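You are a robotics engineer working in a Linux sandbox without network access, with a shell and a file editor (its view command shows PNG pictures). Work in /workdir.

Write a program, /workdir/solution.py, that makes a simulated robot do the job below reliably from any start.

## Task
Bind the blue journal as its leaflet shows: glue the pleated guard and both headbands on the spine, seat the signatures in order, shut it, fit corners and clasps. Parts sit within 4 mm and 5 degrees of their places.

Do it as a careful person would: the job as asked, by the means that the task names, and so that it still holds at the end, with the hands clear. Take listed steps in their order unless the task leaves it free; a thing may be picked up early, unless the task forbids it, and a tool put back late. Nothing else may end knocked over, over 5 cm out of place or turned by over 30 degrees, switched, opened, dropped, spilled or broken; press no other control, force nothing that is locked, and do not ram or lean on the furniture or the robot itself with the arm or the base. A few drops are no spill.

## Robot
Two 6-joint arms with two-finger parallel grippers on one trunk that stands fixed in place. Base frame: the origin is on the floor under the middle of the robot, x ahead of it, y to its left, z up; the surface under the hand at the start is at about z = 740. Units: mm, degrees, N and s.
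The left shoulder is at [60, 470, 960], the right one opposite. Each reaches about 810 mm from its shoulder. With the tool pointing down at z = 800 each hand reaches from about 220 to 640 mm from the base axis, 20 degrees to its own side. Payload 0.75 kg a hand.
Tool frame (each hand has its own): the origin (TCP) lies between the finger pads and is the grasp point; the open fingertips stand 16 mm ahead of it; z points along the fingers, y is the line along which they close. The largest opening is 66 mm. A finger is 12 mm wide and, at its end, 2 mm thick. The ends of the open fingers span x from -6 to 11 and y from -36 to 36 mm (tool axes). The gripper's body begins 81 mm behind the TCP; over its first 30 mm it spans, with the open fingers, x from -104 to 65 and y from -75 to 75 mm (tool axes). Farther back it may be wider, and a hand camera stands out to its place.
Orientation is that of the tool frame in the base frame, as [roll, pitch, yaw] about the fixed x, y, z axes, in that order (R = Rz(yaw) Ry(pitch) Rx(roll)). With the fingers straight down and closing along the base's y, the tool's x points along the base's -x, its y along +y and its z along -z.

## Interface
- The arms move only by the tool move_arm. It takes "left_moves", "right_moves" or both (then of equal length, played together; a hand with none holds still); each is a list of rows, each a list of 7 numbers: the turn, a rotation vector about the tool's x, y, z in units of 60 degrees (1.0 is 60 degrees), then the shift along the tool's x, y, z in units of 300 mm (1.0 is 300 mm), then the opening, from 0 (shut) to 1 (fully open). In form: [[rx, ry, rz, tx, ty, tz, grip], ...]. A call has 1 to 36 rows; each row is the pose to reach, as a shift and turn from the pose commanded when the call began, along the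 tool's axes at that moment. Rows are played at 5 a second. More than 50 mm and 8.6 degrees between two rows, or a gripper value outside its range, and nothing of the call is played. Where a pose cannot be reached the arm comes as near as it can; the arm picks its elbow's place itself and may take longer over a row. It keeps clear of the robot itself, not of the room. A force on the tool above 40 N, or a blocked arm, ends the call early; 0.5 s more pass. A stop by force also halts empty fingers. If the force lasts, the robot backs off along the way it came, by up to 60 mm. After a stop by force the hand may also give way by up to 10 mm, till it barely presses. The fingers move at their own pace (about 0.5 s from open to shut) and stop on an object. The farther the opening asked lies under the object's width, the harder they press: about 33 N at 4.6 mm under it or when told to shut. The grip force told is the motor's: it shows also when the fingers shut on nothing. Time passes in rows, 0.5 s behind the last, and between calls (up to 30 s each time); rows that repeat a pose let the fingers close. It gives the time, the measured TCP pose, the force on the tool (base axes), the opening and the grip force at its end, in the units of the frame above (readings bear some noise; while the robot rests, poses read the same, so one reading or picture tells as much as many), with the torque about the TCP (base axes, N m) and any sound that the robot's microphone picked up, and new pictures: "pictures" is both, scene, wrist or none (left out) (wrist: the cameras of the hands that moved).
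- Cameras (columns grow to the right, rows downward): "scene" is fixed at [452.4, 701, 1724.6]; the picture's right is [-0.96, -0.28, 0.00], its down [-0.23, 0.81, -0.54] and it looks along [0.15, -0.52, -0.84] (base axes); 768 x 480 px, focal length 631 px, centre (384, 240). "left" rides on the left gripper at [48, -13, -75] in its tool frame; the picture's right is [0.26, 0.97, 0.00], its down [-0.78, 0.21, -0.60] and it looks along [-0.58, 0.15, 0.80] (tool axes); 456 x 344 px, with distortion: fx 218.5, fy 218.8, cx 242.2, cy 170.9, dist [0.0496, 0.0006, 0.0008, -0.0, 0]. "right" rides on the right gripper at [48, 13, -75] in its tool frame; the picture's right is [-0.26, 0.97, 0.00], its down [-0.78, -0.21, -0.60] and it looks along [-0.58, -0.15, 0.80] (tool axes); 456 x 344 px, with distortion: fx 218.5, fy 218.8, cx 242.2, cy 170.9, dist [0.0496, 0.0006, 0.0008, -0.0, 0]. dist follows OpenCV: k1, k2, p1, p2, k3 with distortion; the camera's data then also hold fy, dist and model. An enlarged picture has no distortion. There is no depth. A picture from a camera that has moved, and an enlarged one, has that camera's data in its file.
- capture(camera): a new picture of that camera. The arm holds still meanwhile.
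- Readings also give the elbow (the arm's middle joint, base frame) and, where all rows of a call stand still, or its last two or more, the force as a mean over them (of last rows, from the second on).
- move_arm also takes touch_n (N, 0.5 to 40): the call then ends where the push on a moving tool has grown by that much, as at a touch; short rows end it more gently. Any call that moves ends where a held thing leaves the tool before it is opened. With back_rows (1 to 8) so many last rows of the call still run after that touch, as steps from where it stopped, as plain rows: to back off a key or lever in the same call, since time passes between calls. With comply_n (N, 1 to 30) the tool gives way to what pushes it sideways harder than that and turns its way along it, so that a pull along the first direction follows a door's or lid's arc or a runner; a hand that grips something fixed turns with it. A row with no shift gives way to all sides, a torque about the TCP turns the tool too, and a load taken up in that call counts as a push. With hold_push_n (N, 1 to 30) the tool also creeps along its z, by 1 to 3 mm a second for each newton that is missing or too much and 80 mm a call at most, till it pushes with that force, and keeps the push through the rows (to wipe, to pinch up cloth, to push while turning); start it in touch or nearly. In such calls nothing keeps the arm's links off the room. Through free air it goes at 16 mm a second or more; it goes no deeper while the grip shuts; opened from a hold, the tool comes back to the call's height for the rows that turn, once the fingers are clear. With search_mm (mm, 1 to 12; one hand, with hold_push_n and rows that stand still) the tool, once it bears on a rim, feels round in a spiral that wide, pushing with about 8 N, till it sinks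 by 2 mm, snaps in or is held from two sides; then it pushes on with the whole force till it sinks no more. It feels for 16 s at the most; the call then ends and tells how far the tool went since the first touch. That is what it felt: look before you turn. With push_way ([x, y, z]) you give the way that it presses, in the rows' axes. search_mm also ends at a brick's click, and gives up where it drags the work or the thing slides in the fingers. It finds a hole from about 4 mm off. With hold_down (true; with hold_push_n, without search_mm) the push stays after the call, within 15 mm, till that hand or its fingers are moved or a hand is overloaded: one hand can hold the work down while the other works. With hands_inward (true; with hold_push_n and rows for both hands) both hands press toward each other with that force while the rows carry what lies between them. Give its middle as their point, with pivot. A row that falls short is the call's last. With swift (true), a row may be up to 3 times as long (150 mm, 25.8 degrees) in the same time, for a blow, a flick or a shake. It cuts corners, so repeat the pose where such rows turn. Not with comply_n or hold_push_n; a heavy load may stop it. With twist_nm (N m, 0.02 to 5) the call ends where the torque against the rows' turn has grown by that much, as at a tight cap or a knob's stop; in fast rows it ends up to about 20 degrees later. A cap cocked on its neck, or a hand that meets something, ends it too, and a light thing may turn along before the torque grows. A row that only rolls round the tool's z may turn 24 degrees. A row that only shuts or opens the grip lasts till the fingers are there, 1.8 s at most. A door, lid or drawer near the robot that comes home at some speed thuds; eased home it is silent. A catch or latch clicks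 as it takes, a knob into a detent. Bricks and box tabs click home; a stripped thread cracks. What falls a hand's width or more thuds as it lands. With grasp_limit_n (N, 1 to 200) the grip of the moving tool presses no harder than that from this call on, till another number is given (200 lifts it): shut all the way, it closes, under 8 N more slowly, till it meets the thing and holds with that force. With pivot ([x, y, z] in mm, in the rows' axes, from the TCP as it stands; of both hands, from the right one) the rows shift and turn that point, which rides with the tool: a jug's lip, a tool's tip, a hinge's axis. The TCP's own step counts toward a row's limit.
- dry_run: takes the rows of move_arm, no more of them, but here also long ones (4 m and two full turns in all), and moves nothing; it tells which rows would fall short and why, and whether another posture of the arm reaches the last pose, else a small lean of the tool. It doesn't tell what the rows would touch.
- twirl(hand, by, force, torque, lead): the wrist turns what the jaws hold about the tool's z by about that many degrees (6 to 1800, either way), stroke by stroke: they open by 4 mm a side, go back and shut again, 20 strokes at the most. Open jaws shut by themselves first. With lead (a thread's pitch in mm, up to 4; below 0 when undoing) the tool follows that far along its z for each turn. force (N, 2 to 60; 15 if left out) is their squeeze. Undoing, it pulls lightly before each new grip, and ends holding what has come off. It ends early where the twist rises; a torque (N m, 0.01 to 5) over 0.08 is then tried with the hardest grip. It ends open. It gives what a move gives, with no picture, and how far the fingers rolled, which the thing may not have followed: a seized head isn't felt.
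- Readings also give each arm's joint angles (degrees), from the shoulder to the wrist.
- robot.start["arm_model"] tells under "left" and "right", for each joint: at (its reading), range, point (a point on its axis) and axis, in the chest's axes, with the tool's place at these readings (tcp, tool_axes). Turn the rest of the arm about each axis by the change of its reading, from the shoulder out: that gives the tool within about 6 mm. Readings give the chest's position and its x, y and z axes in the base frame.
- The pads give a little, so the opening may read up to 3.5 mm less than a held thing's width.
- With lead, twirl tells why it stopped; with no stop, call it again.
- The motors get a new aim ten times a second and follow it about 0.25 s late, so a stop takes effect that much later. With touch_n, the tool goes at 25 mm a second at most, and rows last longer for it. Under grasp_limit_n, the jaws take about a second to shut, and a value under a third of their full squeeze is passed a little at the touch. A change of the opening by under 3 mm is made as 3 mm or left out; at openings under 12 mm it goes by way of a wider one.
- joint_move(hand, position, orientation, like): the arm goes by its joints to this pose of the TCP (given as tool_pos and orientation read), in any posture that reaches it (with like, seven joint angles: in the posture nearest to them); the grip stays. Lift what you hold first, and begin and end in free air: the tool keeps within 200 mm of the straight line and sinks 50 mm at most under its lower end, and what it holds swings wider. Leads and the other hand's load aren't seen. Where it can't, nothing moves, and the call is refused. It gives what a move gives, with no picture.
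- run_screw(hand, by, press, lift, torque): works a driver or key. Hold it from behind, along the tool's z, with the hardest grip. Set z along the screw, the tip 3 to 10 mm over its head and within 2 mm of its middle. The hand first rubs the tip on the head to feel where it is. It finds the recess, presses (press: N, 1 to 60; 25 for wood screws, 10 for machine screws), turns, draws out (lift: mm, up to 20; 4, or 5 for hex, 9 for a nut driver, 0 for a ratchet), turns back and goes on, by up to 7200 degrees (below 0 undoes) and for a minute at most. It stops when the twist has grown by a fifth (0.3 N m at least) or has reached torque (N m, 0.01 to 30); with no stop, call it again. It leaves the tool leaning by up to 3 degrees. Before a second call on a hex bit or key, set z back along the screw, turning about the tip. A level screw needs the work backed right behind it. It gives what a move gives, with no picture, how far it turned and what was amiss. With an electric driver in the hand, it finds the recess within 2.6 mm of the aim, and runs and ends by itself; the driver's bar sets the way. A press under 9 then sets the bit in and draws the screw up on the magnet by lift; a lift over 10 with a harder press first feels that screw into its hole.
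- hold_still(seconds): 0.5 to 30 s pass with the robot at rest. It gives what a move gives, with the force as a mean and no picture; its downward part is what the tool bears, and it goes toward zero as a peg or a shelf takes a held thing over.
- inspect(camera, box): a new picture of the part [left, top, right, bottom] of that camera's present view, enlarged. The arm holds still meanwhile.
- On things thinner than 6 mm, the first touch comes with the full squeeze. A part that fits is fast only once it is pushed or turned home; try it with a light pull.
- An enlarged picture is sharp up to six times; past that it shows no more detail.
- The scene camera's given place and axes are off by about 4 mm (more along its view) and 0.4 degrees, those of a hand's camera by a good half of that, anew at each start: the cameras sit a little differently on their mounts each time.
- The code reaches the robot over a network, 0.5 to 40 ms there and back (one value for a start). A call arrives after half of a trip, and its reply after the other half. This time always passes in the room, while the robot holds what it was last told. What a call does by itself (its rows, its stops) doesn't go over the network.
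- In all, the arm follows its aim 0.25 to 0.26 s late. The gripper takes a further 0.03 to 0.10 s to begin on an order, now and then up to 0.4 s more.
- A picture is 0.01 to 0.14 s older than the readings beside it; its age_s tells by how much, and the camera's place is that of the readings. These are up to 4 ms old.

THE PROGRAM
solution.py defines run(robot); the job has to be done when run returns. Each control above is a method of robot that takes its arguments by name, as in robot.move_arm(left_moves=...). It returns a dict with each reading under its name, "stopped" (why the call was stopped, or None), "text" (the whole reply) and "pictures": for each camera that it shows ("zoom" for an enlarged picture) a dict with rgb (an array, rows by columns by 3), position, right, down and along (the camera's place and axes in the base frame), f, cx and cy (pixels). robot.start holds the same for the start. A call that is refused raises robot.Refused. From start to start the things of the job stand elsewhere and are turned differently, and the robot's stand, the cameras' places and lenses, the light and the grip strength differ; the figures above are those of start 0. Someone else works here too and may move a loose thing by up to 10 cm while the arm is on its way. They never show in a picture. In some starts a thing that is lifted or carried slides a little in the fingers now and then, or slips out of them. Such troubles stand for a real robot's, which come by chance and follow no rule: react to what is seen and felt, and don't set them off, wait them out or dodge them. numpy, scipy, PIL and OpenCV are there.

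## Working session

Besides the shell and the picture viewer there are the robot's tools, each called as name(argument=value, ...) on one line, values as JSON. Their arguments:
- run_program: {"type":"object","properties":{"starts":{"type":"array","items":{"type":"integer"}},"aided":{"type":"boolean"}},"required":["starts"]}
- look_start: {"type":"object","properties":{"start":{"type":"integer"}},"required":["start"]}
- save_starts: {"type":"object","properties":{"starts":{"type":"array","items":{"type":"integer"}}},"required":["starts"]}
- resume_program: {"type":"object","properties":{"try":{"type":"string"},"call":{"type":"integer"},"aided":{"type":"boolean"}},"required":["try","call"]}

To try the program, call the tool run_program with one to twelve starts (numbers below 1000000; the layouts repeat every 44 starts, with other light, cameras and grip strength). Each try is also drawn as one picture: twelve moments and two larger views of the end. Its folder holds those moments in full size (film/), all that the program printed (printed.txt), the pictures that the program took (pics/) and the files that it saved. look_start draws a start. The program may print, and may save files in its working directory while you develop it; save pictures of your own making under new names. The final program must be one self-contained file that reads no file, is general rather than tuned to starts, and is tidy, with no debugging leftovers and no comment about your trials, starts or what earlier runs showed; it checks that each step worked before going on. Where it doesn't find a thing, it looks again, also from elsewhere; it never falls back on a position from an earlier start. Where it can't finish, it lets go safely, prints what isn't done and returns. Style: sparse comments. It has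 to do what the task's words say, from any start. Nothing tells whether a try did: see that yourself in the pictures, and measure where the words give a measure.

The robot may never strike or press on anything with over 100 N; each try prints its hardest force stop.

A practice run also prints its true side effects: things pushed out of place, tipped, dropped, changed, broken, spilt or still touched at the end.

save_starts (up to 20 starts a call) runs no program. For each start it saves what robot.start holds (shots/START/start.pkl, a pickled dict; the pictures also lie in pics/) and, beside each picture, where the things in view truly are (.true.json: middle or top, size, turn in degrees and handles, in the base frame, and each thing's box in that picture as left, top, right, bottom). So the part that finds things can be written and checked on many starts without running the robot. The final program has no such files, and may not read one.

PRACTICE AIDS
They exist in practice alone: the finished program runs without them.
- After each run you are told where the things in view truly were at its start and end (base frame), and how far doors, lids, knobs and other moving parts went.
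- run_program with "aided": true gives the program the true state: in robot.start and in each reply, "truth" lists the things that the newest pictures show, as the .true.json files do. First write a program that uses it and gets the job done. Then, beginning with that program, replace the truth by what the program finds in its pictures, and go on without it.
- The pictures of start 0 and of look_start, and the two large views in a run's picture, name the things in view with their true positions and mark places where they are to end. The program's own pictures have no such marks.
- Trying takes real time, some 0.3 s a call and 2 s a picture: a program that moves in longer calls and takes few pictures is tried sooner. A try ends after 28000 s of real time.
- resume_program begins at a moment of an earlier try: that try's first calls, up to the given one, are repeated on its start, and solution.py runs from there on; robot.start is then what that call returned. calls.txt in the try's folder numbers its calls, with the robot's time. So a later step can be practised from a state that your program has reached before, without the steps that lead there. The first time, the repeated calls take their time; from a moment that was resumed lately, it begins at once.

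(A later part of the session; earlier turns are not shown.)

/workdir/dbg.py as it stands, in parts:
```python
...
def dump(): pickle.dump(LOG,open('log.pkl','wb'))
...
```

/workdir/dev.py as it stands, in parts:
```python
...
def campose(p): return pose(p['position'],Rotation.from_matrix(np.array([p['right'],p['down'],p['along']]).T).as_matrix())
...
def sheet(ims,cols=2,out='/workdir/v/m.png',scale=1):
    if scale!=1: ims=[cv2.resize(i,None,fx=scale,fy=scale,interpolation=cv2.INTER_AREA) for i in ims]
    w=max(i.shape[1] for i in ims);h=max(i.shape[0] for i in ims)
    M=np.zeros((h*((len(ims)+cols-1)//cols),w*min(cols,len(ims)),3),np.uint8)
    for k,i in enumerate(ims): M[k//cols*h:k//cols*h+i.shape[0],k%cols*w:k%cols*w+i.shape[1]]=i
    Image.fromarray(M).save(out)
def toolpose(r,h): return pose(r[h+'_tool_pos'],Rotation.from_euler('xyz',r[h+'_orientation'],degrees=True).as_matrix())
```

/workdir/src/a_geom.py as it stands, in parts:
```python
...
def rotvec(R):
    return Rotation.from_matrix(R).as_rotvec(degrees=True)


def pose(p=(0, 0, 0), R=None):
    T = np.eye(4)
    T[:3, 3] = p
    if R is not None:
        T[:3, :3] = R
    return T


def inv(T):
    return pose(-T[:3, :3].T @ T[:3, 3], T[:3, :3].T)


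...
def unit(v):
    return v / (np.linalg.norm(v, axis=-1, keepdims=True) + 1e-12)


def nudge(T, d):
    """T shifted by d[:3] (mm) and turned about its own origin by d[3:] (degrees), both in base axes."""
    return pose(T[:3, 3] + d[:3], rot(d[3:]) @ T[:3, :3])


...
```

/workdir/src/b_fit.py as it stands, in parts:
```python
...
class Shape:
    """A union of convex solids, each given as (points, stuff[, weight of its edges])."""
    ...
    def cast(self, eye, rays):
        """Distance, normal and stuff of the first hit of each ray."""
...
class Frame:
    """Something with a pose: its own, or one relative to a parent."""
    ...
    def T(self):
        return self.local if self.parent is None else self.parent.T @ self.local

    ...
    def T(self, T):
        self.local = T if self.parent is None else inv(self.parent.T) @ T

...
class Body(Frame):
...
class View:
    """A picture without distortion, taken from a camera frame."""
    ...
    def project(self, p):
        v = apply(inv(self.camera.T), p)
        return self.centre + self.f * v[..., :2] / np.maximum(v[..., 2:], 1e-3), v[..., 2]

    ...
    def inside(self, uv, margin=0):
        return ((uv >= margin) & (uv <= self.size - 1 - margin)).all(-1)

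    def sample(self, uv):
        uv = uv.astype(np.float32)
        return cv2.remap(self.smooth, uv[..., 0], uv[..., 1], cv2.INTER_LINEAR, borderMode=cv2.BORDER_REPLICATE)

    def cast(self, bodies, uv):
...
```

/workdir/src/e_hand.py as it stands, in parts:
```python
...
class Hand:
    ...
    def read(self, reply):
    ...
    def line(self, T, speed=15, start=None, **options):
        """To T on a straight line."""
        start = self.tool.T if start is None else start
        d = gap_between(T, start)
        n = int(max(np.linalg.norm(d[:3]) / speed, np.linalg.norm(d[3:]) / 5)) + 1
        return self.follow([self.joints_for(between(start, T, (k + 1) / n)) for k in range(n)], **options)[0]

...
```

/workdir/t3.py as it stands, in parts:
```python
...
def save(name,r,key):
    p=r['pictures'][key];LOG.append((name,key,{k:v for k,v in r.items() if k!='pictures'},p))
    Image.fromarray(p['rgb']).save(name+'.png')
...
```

View /workdir/v/m.png

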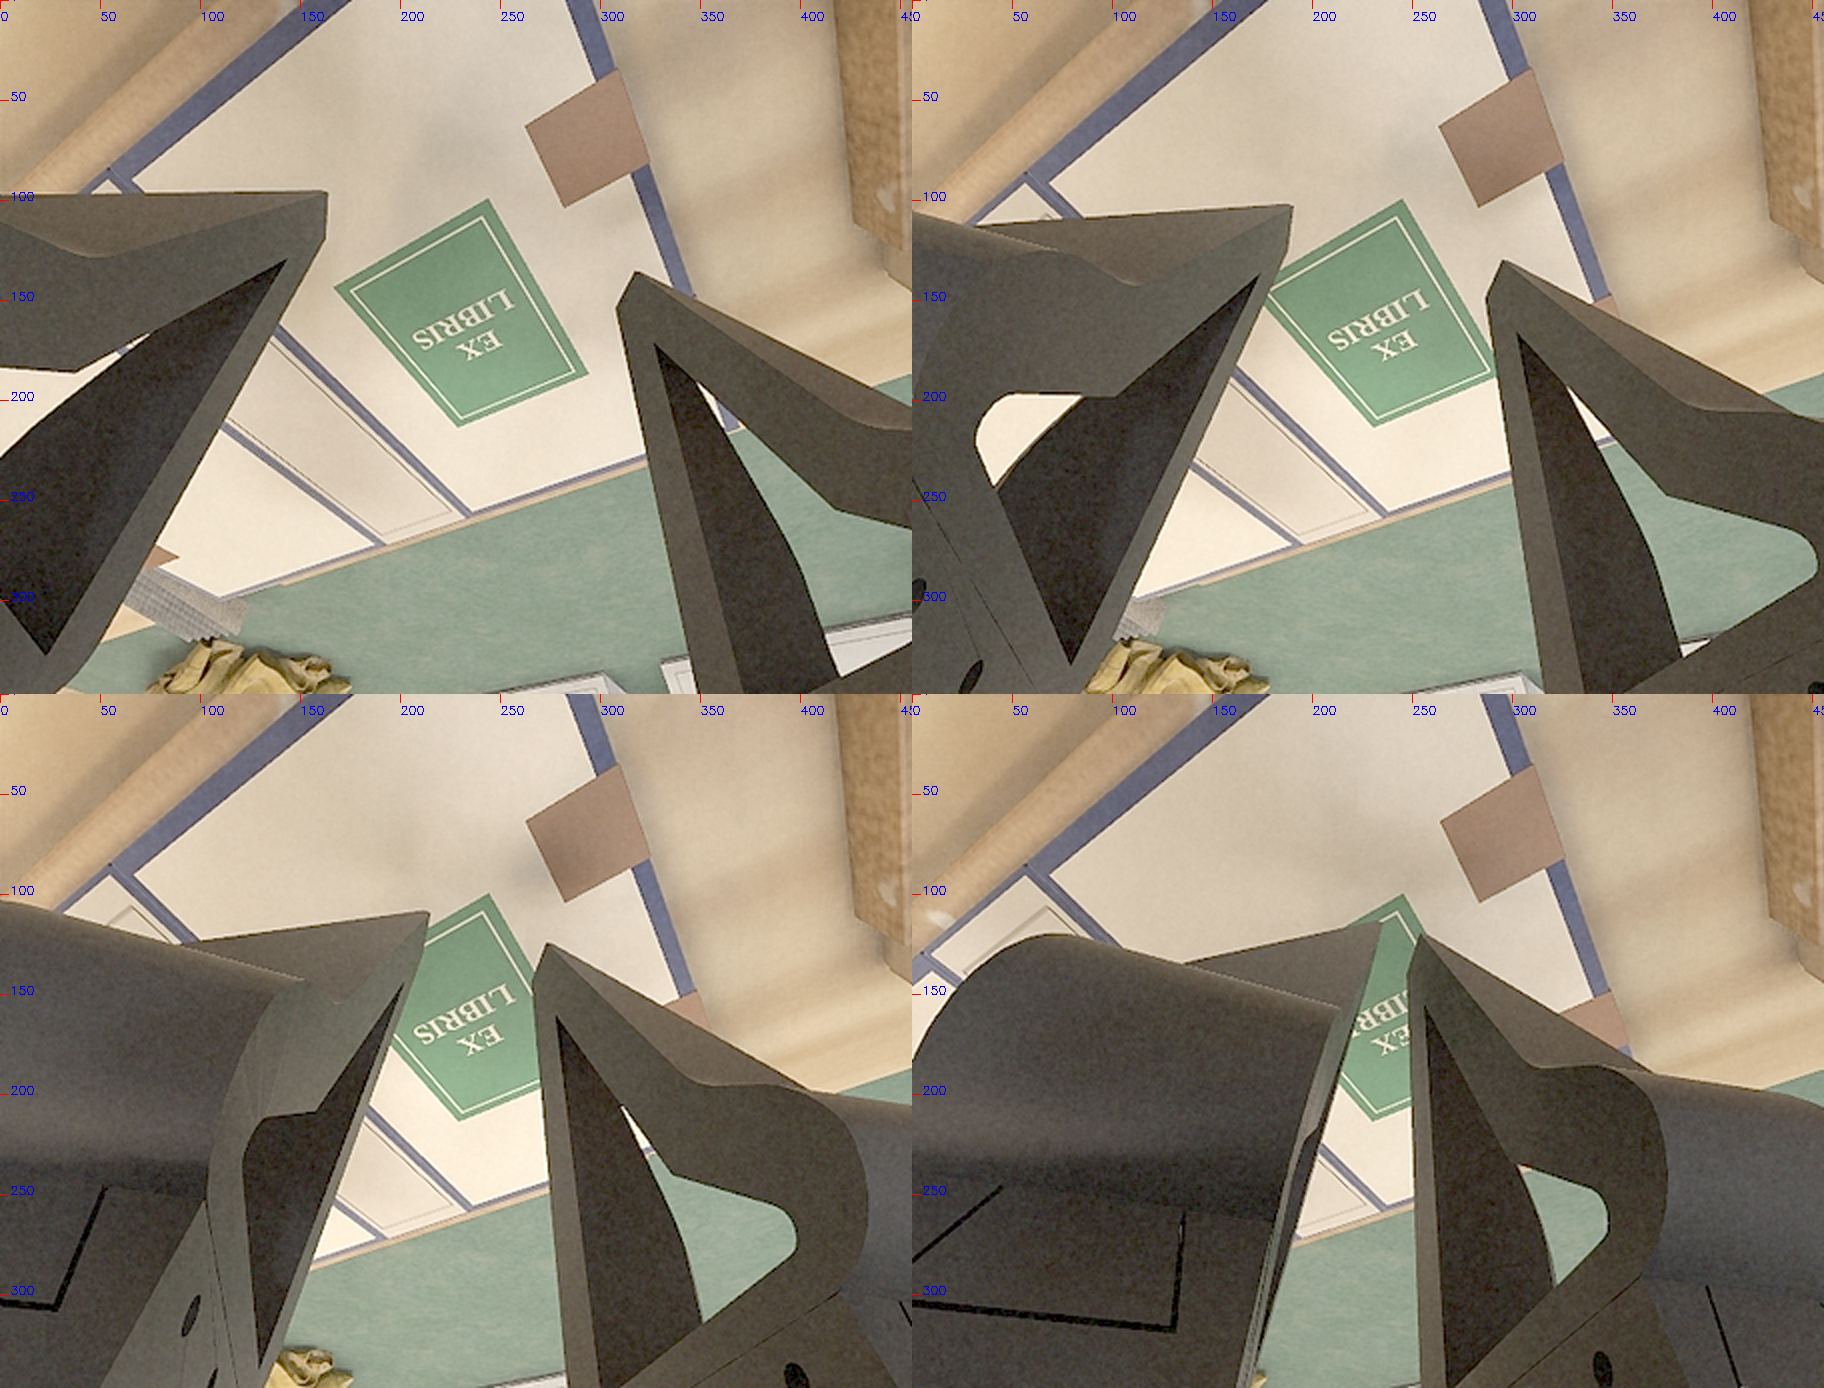

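```bash
cd /workdir && cat > t13.py <<'E'
exec(open('dev.py').read())
from scipy.optimize import least_squares
L=pickle.load(open('fing.pkl','rb'));print(L[12]['pic']['rgb'].shape)
M=inv(L[12]['tool'])@L[12]['cam'];v=View(L[12]['pic'],Frame(M))
off={66:(0,0),45:(912,0),25:(0,694),8:(912,694)}
F={'tip+':[(66,-1,327,192),(66,1,636,272),(45,-1,1292,206),(45,1,1504,260),(25,-1,429,912),(25,1,548,943)],
'tip-':[(66,-1,325,238),(66,1,617,308),(45,-1,1288,248),(45,1,1486,298),(25,-1,421,950),(25,1,533,980)],
'apex':[(66,-1,286,260),(66,1,655,343),(45,-1,1258,276),(45,1,1519,333),(25,-1,404,982),(25,1,557,1016)],
'conc':[(66,-1,75,372),(66,1,836,510),(45,-1,1115,397),(45,1,1668,495),(25,-1,316,1111),(25,1,673,1174)],
'bot':[(66,-1,47,655),(45,-1,1071,664),(25,-1,260,1368)],
'round':[(45,-1,975,440),(45,1,1817,565),(25,1,796,1245),(8,1,1608,1222)],
'oconc':[(66,-1,95,258),(66,1,870,428),(45,-1,1135,287),(45,1,1705,410),(25,-1,340,1003),(25,1,712,1086)],
'bulge':[(25,-1,303,980),(8,-1,1338,1008),(25,1,825,1100),(8,1,1620,1070)],
'bulgeo':[(25,1,868,1205),(8,1,1668,1190),(25,-1,208,1170)],
'neck':[(25,1,840,1293),(8,1,1640,1277),(25,-1,205,1200)],
'outer':[(8,-1,1050,935)],
}
for k,o in F.items():
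    def r(p): return np.concatenate([v.project(np.array([p[0],s*(g/2+p[1]),p[2]]))[0]-((np.array([a,b])-off[g]+.5)/2-.5) for g,s,a,b in o]+[[1e-2*p[1]]])
    s=least_squares(r,[0,0,0.]);print(k,s.x,np.abs(s.fun).max().round(1))
for i in range(12):
    s=pickle.load(open(f'shots/{i}/start.pkl','rb'))
    o=[]
    for h in('left','right'):
        p=s['pictures'][h];M=inv(toolpose(s,h))@campose(p);o+=[M[:3,3],rotvec(M[:3,:3]),np.array([p['f'],p['cx'],p['cy']]),p['rgb'].shape[:2]]
    print(i,*o)
E
python3 t13.py
```

```text
(347, 456, 3)
tip+ [ 9.21  2.28 22.92] 2.7
tip- [-1.09  2.13 23.1 ] 2.5
apex [2.31 4.23 3.38] 3.1
conc [ 11.45   8.96 -40.95] 7.2
bot [-13.01   8.83 -55.94] 0.4
round [ 18.13  11.74 -52.44] 9.9
oconc [ 22.1    8.17 -36.89] 3.2
bulge [ 29.76   8.41 -45.77] 8.4
bulgeo [ 23.76  11.02 -54.54] 21.7
neck [ 19.14  10.96 -56.87] 5.2
outer [ 48.35   9.26 -73.79] 0.1
0 [ 48.35 -13.25 -73.79] [-31.21 -24.12  72.5 ] [218.5 242.2 170.9] (344, 456) [ 47.28  12.7  -74.67] [-25.7  -33.43 100.88] [218.5 242.2 170.9] (344, 456)
1 [ 46.75 -14.03 -73.94] [-31.06 -23.96  72.42] [218.5 242.2 170.9] (344, 456) [ 47.58  13.04 -74.55] [-25.63 -33.35 100.87] [218.5 242.2 170.9] (344, 456)
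2 [ 49.27 -12.34 -74.04] [-31.11 -24.08  72.37] [218.5 242.2 170.9] (344, 456) [ 47.32  12.42 -74.8 ] [-25.66 -33.44 100.7 ] [218.5 242.2 170.9] (344, 456)
3 [ 47.85 -13.95 -74.  ] [-31.17 -24.01  72.41] [218.5 242.2 170.9] (344, 456) [ 47.57  13.15 -74.64] [-25.71 -33.4  100.73] [218.5 242.2 170.9] (344, 456)
4 [ 48.49 -11.2  -73.87] [-31.24 -23.91  72.41] [218.5 242.2 170.9] (344, 456) [ 47.42  12.3  -74.89] [-25.74 -33.21 100.83] [218.5 242.2 170.9] (344, 456)
5 [ 46.81 -13.05 -74.25] [-31.16 -24.03  72.41] [218.5 242.2 170.9] (344, 456) [ 48.04  12.66 -74.83] [-25.73 -33.32 100.68] [218.5 242.2 170.9] (344, 456)
6 [ 46.35 -11.65 -73.99] [-31.04 -24.05  72.43] [218.5 242.2 170.9] (344, 456) [ 48.12  12.3  -75.08] [-25.63 -33.41 100.7 ] [218.5 242.2 170.9] (344, 456)
7 [ 47.43 -11.29 -73.93] [-31.14 -23.95  72.36] [218.5 242.2 170.9] (344, 456) [ 47.45  12.08 -75.18] [-25.72 -33.33 100.7 ] [218.5 242.2 170.9] (344, 456)
8 [ 48.22 -11.26 -74.21] [-31.17 -24.08  72.39] [218.5 242.2 170.9] (344, 456) [ 47.55  12.55 -75.01] [-25.66 -33.44 100.74] [218.5 242.2 170.9] (344, 456)
9 [ 46.55 -12.36 -74.  ] [-31.16 -24.09  72.56] [218.5 242.2 170.9] (344, 456) [ 47.88  12.5  -74.77] [-25.68 -33.49 100.84] [218.5 242.2 170.9] (344, 456)
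10 [ 48.16 -13.48 -74.56] [-31.14 -24.08  72.4 ] [218.5 242.2 170.9] (344, 456) [ 47.61  12.72 -75.07] [-25.65 -33.47 100.81] [218.5 242.2 170.9] (344, 456)
11 [ 46.94 -11.01 -74.21] [-31.08 -24.    72.44] [218.5 242.2 170.9] (344, 456) [ 47.61  12.38 -74.61] [-25.65 -33.36 100.8 ] [218.5 242.2 170.9] (344, 456)
```

```bash
cd /workdir && cat > t14.py <<'E'
exec(open('dev.py').read())
ims=[]
for h,(a,b) in(('left',(140,80)),('right',(140,80))):
  for i in range(12):
    s=pickle.load(open(f'shots/{i}/start.pkl','rb'));p=s['pictures'][h]
    im=(255*(p['rgb']/255.)**0.6).astype(np.uint8)[b:b+100,a:a+220]
    im=cv2.resize(im,None,fx=2,fy=2,interpolation=cv2.INTER_CUBIC)
    for x in (50,370): cv2.line(im,(x,0),(x,200),(255,0,0))
    for y in (30,110): cv2.line(im,(0,y),(440,y),(255,0,0))
    ims.append(im)
sheet(ims,4);print({k:v for k,v in p.items() if k!='rgb'})
E
python3 t14.py
```

```text
{'position': array([ 301.8,  -36.6, 1090.4]), 'right': array([ 0.25,  0.97, -0.02]), 'down': array([ 0.78, -0.19,  0.59]), 'along': array([ 0.57, -0.16, -0.81]), 'f': 218.5, 'cx': 242.2, 'cy': 170.9, 'fy': 218.8, 'dist': array([ 0.05,  0.  ,  0.  , -0.  ,  0.  ]), 'model': 'radial', 'age_s': 0.034}
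```

View /workdir/v/m.png

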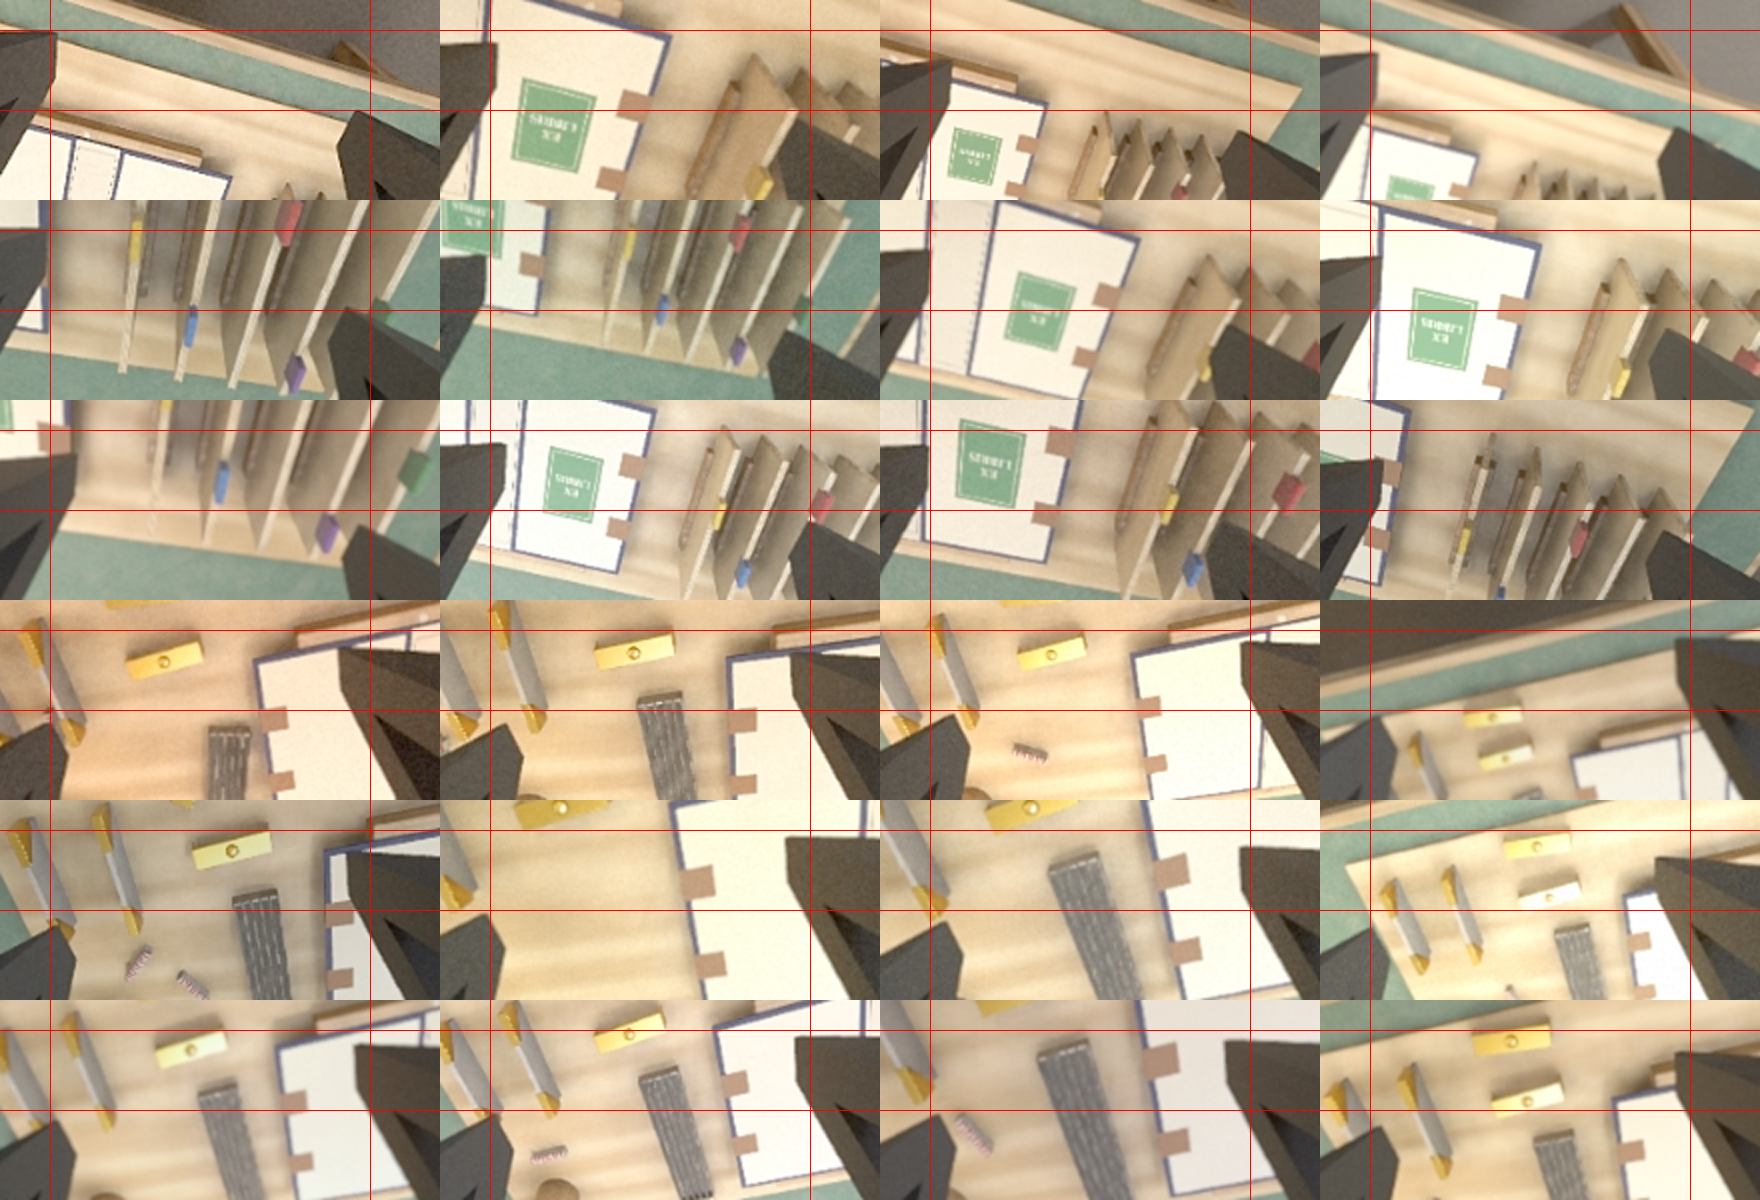

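```bash
cd /workdir && cat > t15.py <<'E'
exec(open('dev.py').read())
from scipy.optimize import least_squares
def undist(p):
    K=np.array([[p['f'],0,p['cx']-.5],[0,p['fy'],p['cy']-.5],[0,0,1]]);K2=K.copy();K2[1,1]=p['f']
    return dict(p,rgb=cv2.undistort(p['rgb'],K,np.array(p['dist']),None,K2))
L=pickle.load(open('fing.pkl','rb'))
S=[pickle.load(open(f'shots/{i}/start.pkl','rb')) for i in range(12)]
nom={}
for h in('left','right'):
    Ms=[inv(toolpose(s,h))@campose(s['pictures'][h]) for s in S]
    nom[h]=pose(np.mean([M[:3,3] for M in Ms],0),Rotation.from_matrix([M[:3,:3] for M in Ms]).mean().as_matrix())
    print(h,nom[h][:3,3],rotvec(nom[h][:3,:3]))
obs=[];mounts=[]
for i,s in enumerate(S):
    for h in('left','right'):
        mounts.append((h,inv(toolpose(s,h))@campose(s['pictures'][h])));k=len(mounts)-1
        obs.append((k,View(undist(s['pictures'][h]),Frame()),66.))
        if i==0: obs+=[(k,View(l['pic'],Frame()),l['gap']) for l in L if l['hand']==h and l['name'][:3] in('own','tip') and l['gap']>20]
def segs(m,g):
    xp,xm,th,b,x1,y1,x3,y3=m
    out=[]
    for s in(1,-1):
        P=lambda x,y,z:np.array([x,s*(g/2+b+y),z])
        out+=[(P(xp,th,16),P(x1,y1,-30),.04,1.0 if g>30 else .5),(P(xp,0,16),P(xm,0,16),.15,.85),(P(xm,0,16),P(x3,y3,-55),.04,1)]
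    return out
m=np.array([8.,-2.,2,0,20,16,-18,5]);D=np.zeros((len(mounts),6))
def pts(m,d,k,v,g):
    v.camera.T=nudge(mounts[k][1],d)
    P=[];N=[]
    c=[]
    for a,b,t0,t1 in segs(m,g):
        t=np.linspace(t0,t1,14 if t0<.1 else 5);uv=v.project(a+np.outer(t,b-a))[0];n=unit(uv[-1]-uv[0])[::-1]*[1,-1]
        P.append(uv);N.append(np.tile(n,(len(t),1)))
    return np.vstack(P),np.vstack(N)
sg=np.concatenate([[a]*n for a,n in zip([-1,1,1,1,-1,-1],[14,5,14]*2)])
for it,reach in enumerate((16,12,8,5,3,2,2)):
    meas=[]
    for k,v,g in obs:
        uv,n=pts(m,D[k],k,v,g);r=int(reach*max(v.f/227,1)**.8);t=np.arange(-r-1,r+2)
        c=v.sample(uv[:,None]+t[:,None]*n[:,None]).mean(-1);gr=np.abs(c[:,2:]-c[:,:-2])*(np.minimum(c[:,2:],c[:,:-2])<140)
        j=gr[:,1:-1].argmax(1)+1;i=np.arange(len(j));lo,top,hi=gr[i,j-1],gr[i,j],gr[i,j+1]
        off=t[1:-1][j]+np.clip(.5*(hi-lo)/np.maximum(2*top-lo-hi,1e-6),-.5,.5)
        meas.append((uv+off[:,None]*n,n,(top>14)*v.inside(uv,r+2)))
    def res(x,ks=None):
        mm,DD=x[:8],x[8:].reshape(-1,6);o=[]
        for (k,v,g),(u,n,w) in zip(obs,meas):
            e=((pts(mm,DD[k],k,v,g)[0]-u)*n).sum(1)*w/max(reach/5,.5)/(v.f/227)**.5;o.append(np.sign(e)*np.sqrt(np.log1p(e*e)))
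        return np.r_[np.concatenate(o),(DD/[2.3,2.3,2.3,.3,.3,.3]).ravel(),(mm[2]-2)*3]
    n=sum(len(x[2]) for x in meas);SP=np.zeros((n+D.size+1,8+D.size));SP[:,:8]=1;r0=0
    for (k,v,g),x in zip(obs,meas): SP[r0:r0+len(x[2]),8+6*k:14+6*k]=1;r0+=len(x[2])
    SP[n:-1,8:]=np.eye(D.size)
    s=least_squares(res,np.r_[m,D.ravel()],jac_sparsity=SP,max_nfev=8,diff_step=1e-4);m,D=s.x[:8],s.x[8:].reshape(-1,6)
    print(it,m,np.median(np.abs(s.fun[:n][s.fun[:n]!=0])).round(2))
print(D[:2],D.mean(0),D.std(0))
ims=[]
for k,v,g in obs[:12]+obs[-4:]:
    im=cv2.resize(v.rgb,(456,344)).copy();sc=np.array([456,344])/v.size
    for u in pts(m,D[k],k,v,g)[0]: cv2.circle(im,tuple((u*sc*16).astype(int).clip(-9999,9999).tolist()),18,(255,0,0),-1,cv2.LINE_AA,4)
    ims.append(im)
sheet(ims,4);pickle.dump((m,D,mounts),open('fm.pkl','wb'))
E
time python3 t15.py
```

```text
left [ 47.6  -12.41 -74.07] [-31.14 -24.03  72.43]
right [ 47.62  12.57 -74.84] [-25.68 -33.39 100.77]
0 [  8.38  -1.54   2.04  -0.01  18.19  20.68 -25.68   6.72] 0.07
1 [  8.38  -1.43   2.05  -0.03  17.86  21.75 -26.2    6.81] 0.07
2 [  8.42  -1.38   2.1   -0.04  17.86  21.91 -26.43   6.93] 0.08
3 [  8.48  -1.28   2.17  -0.07  17.86  22.11 -26.57   7.01] 0.11
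4 [  8.61  -1.13   2.25  -0.1   17.96  22.27 -26.67   7.12] 0.15
5 [  8.72  -1.01   2.26  -0.11  18.05  22.37 -26.63   7.15] 0.17
6 [  8.73  -1.     2.26  -0.11  18.04  22.39 -26.63   7.16] 0.17
[[-3.87  1.33  0.15 -0.03  0.27 -0.21]
 [ 0.64  2.28  0.03  0.17 -0.12  0.16]] [ 0.21 -0.17  0.7  -0.01  0.01  0.06] [1.98 1.92 1.59 0.17 0.13 0.14]
real	0m8.454s
user	0m8.445s
sys	0m0.220s
```

View /workdir/v/m.png

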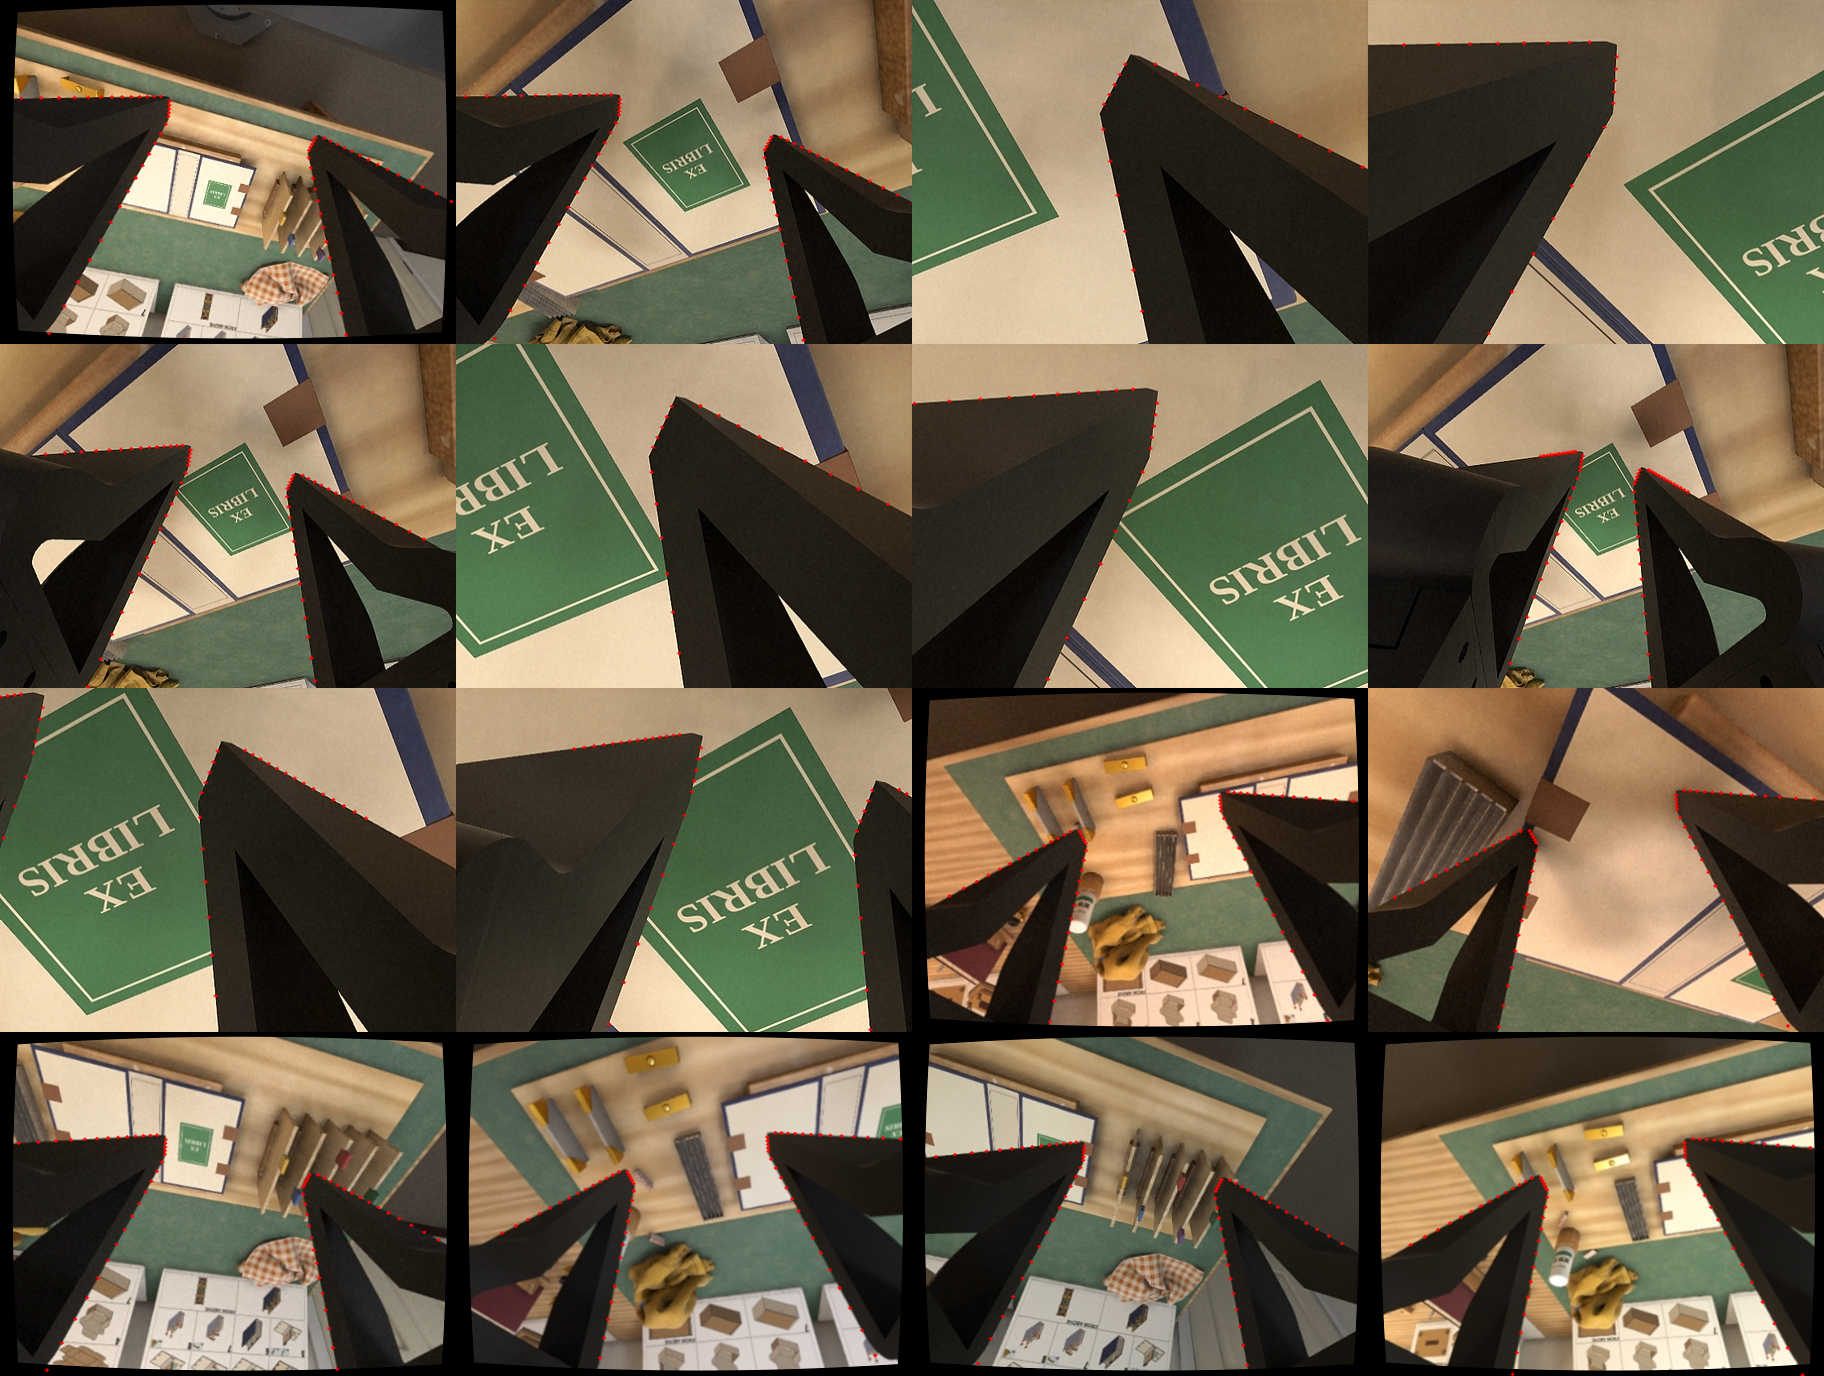

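```bash
cd /workdir && python3 - <<'E'
s=open('t13.py').read().split('for i in range(12)')[0].replace("v=View(L[12]['pic'],Frame(M))","m,D,mounts=pickle.load(open('fm.pkl','rb'));v=View(L[12]['pic'],Frame(nudge(mounts[0][1],D[0])))")
exec(s)
E
cat > t16.py <<'E'
exec(open('dev.py').read())
L=pickle.load(open('fing.pkl','rb'));m,D,mounts=pickle.load(open('fm.pkl','rb'))
blade=[(8.7,-.1,16),(-1,-.1,16),(8.7,2.15,16),(-1,2.15,16),(18.0,4.5,-30),(18.0,22.3,-30),(-26.6,7.05,-55),(-26.6,22,-55)]
heel=[(x,y,z) for x,z in((17,-30),(25,-40),(27,-46),(26,-52),(20,-58),(20,-81),(-24,-81),(-24,-52)) for y in ((16-z)*.1-.1,25)]
ims=[]
for i in (12,15,18,21,37,40,43,46):
    l=L[i];k=int(l['hand']=='right');v=View(l['pic'],Frame(nudge(mounts[k][1],D[k])))
    B=[Body('f',Shape([(np.array(blade)*[1,s,1],'black'),(np.array(heel)*[1,s,1],'black',0)]),pose(s*l['gap']/2*Y)) for s in(1,-1)]
    uv=np.mgrid[:456,:347].reshape(2,-1).T;mask=(v.cast(B,uv)[3]>=0).reshape(456,347).T.astype(np.uint8)
    im=(255*(v.rgb/255.)**.6).astype(np.uint8);cv2.drawContours(im,cv2.findContours(mask,1,1)[0],-1,(255,0,0));ims.append(im)
sheet(ims,4)
E
python3 t16.py
```

```text
(347, 456, 3)
tip+ [ 9.01  0.16 15.25] 0.5
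tip- [-0.35 -0.01 15.31] 1.8
apex [ 2.65  1.9  -2.72] 0.8
conc [ 10.74   6.22 -43.29] 0.8
bot [-16.91   7.28 -55.47] 0.4
round [ 18.33   8.   -54.92] 3.4
oconc [ 20.43   5.6  -39.47] 4.1
bulge [ 27.89   6.73 -48.33] 4.9
bulgeo [ 23.07   8.39 -56.68] 22.2
neck [ 19.05   8.32 -58.71] 1.4
outer [ 44.48   7.93 -73.63] 0.1
```

View /workdir/v/m.png

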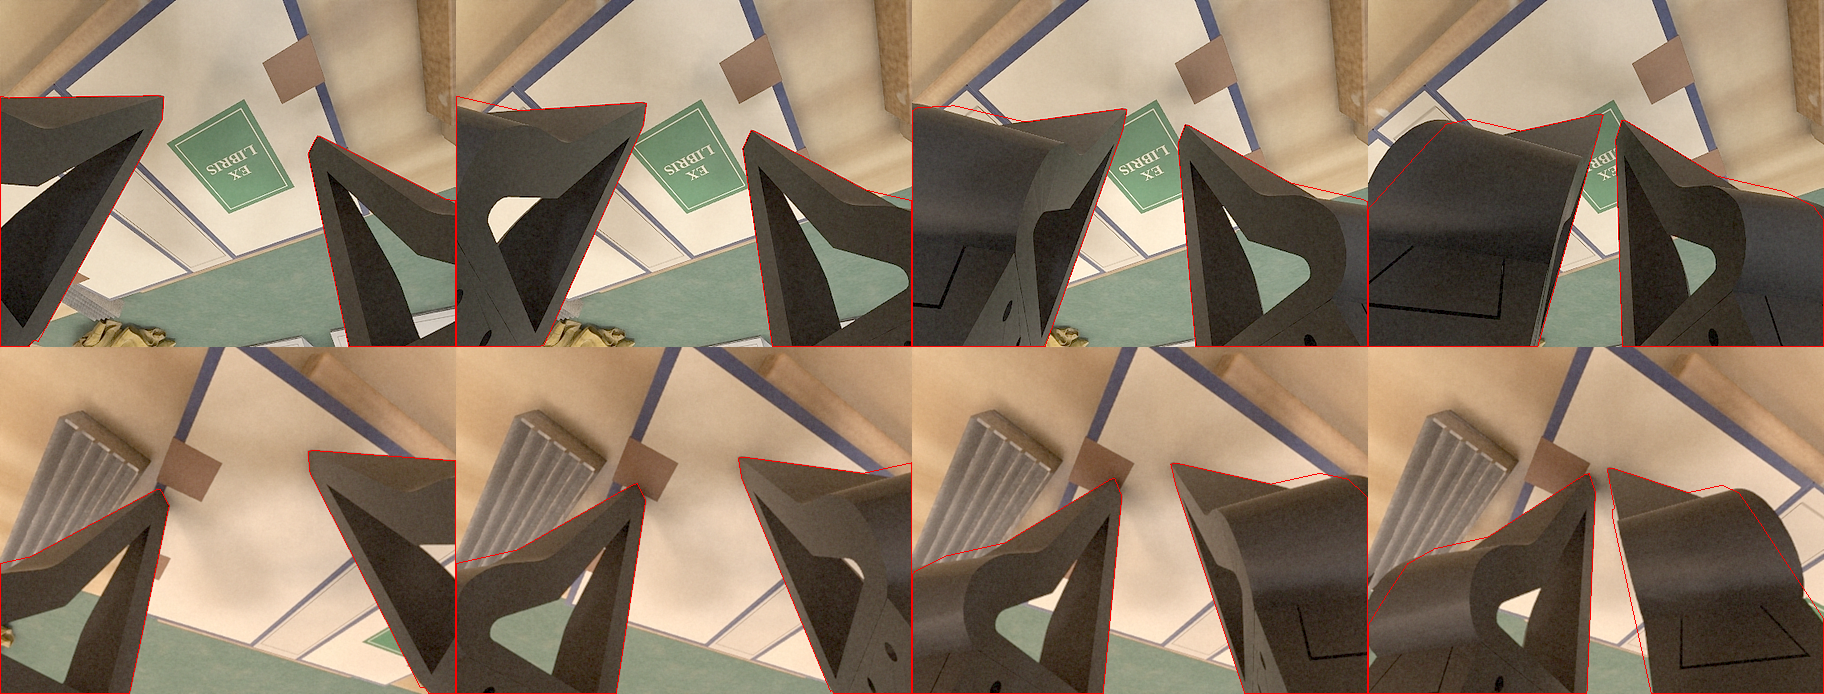

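```bash
cd /workdir && python3 - <<'E'
exec(open('dev.py').read())
import matplotlib;matplotlib.use('Agg');import matplotlib.pyplot as plt
o=pickle.load(open('runs/008_start0/steps.pkl','rb'))
o=[a for a in o if a[0]!='dither']
C=np.array([a[1] for a in o]);Q=np.array([a[2] for a in o])
fig,ax=plt.subplots(6,1,figsize=(15,12))
for j in range(6): ax[j].plot(C[:,j]-C[0,j],'k.-');ax[j].plot(Q[:,j]-C[0,j],'r.-');ax[j].grid()
plt.tight_layout();plt.savefig('v/m.png');print(Q[0])
E
```

```text
Traceback (most recent call last):
  File "<stdin>", line 2, in <module>
ModuleNotFoundError: No module named 'matplotlib'
```

View /workdir/v/m.png

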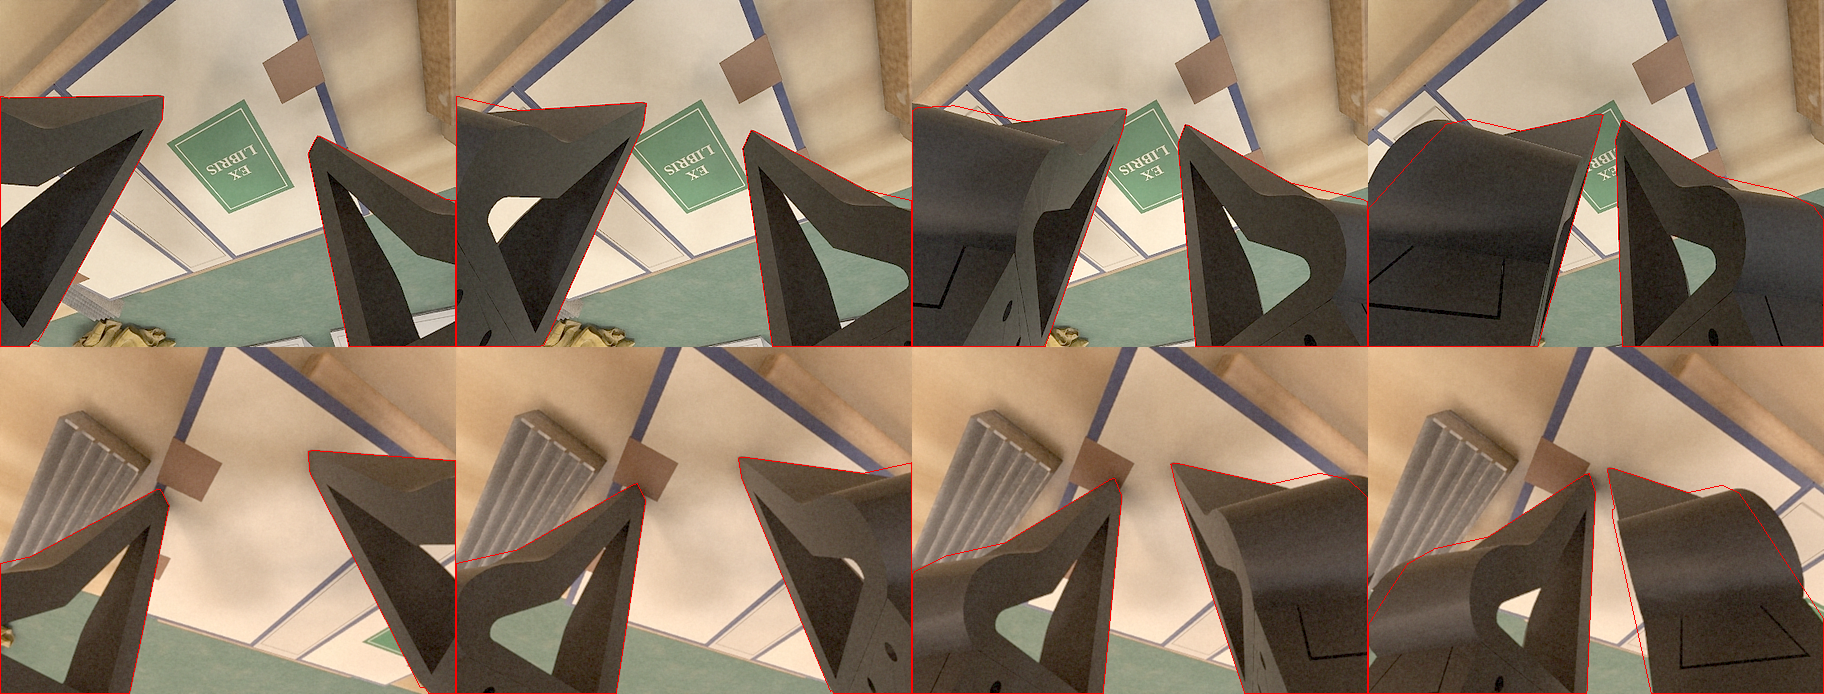

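```bash
cd /workdir && cat >> dev.py <<'E'
def plot(rows,out='/workdir/v/m.png',W=1400,H=170):
    M=np.full((H*len(rows),W,3),255,np.uint8)
    for r,ser in enumerate(rows):
        lo=min(np.min(s) for s in ser);hi=max(np.max(s) for s in ser)+1e-9
        yy=lambda v:int(r*H+H-8-(v-lo)/(hi-lo)*(H-16))
        st=10**np.floor(np.log10(hi-lo));st=st/2 if (hi-lo)/st<3 else st
        for g in np.arange(np.ceil(lo/st)*st,hi,st): cv2.line(M,(40,yy(g)),(W,yy(g)),(220,220,220));cv2.putText(M,f'{g:.3g}',(0,yy(g)+4),0,.35,(0,0,0))
        for s,c in zip(ser,[(0,0,0),(255,0,0),(0,150,0),(0,0,255),(200,0,200),(0,180,180)]):
            P=np.array([(int(40+i*(W-50)/max(len(s)-1,1)),yy(v)) for i,v in enumerate(s)],np.int32)
            cv2.polylines(M,[P],False,c,1,cv2.LINE_AA)
            for p in P: cv2.circle(M,tuple(p.tolist()),2,c,-1)
        cv2.line(M,(0,r*H),(W,r*H),(0,0,0))
    Image.fromarray(M).save(out)
E
python3 - <<'E'
exec(open('dev.py').read())
o=pickle.load(open('runs/008_start0/steps.pkl','rb'))
o=[a for a in o if a[0]!='dither']
C=np.array([a[1] for a in o]);Q=np.array([a[2] for a in o])
plot([[C[:,j]-C[0,j],Q[:,j]-C[0,j]] for j in range(6)]);print(Q[0])
E
```

```text
[ 48.41  35.3   72.33 -21.69  57.51  57.75]
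```

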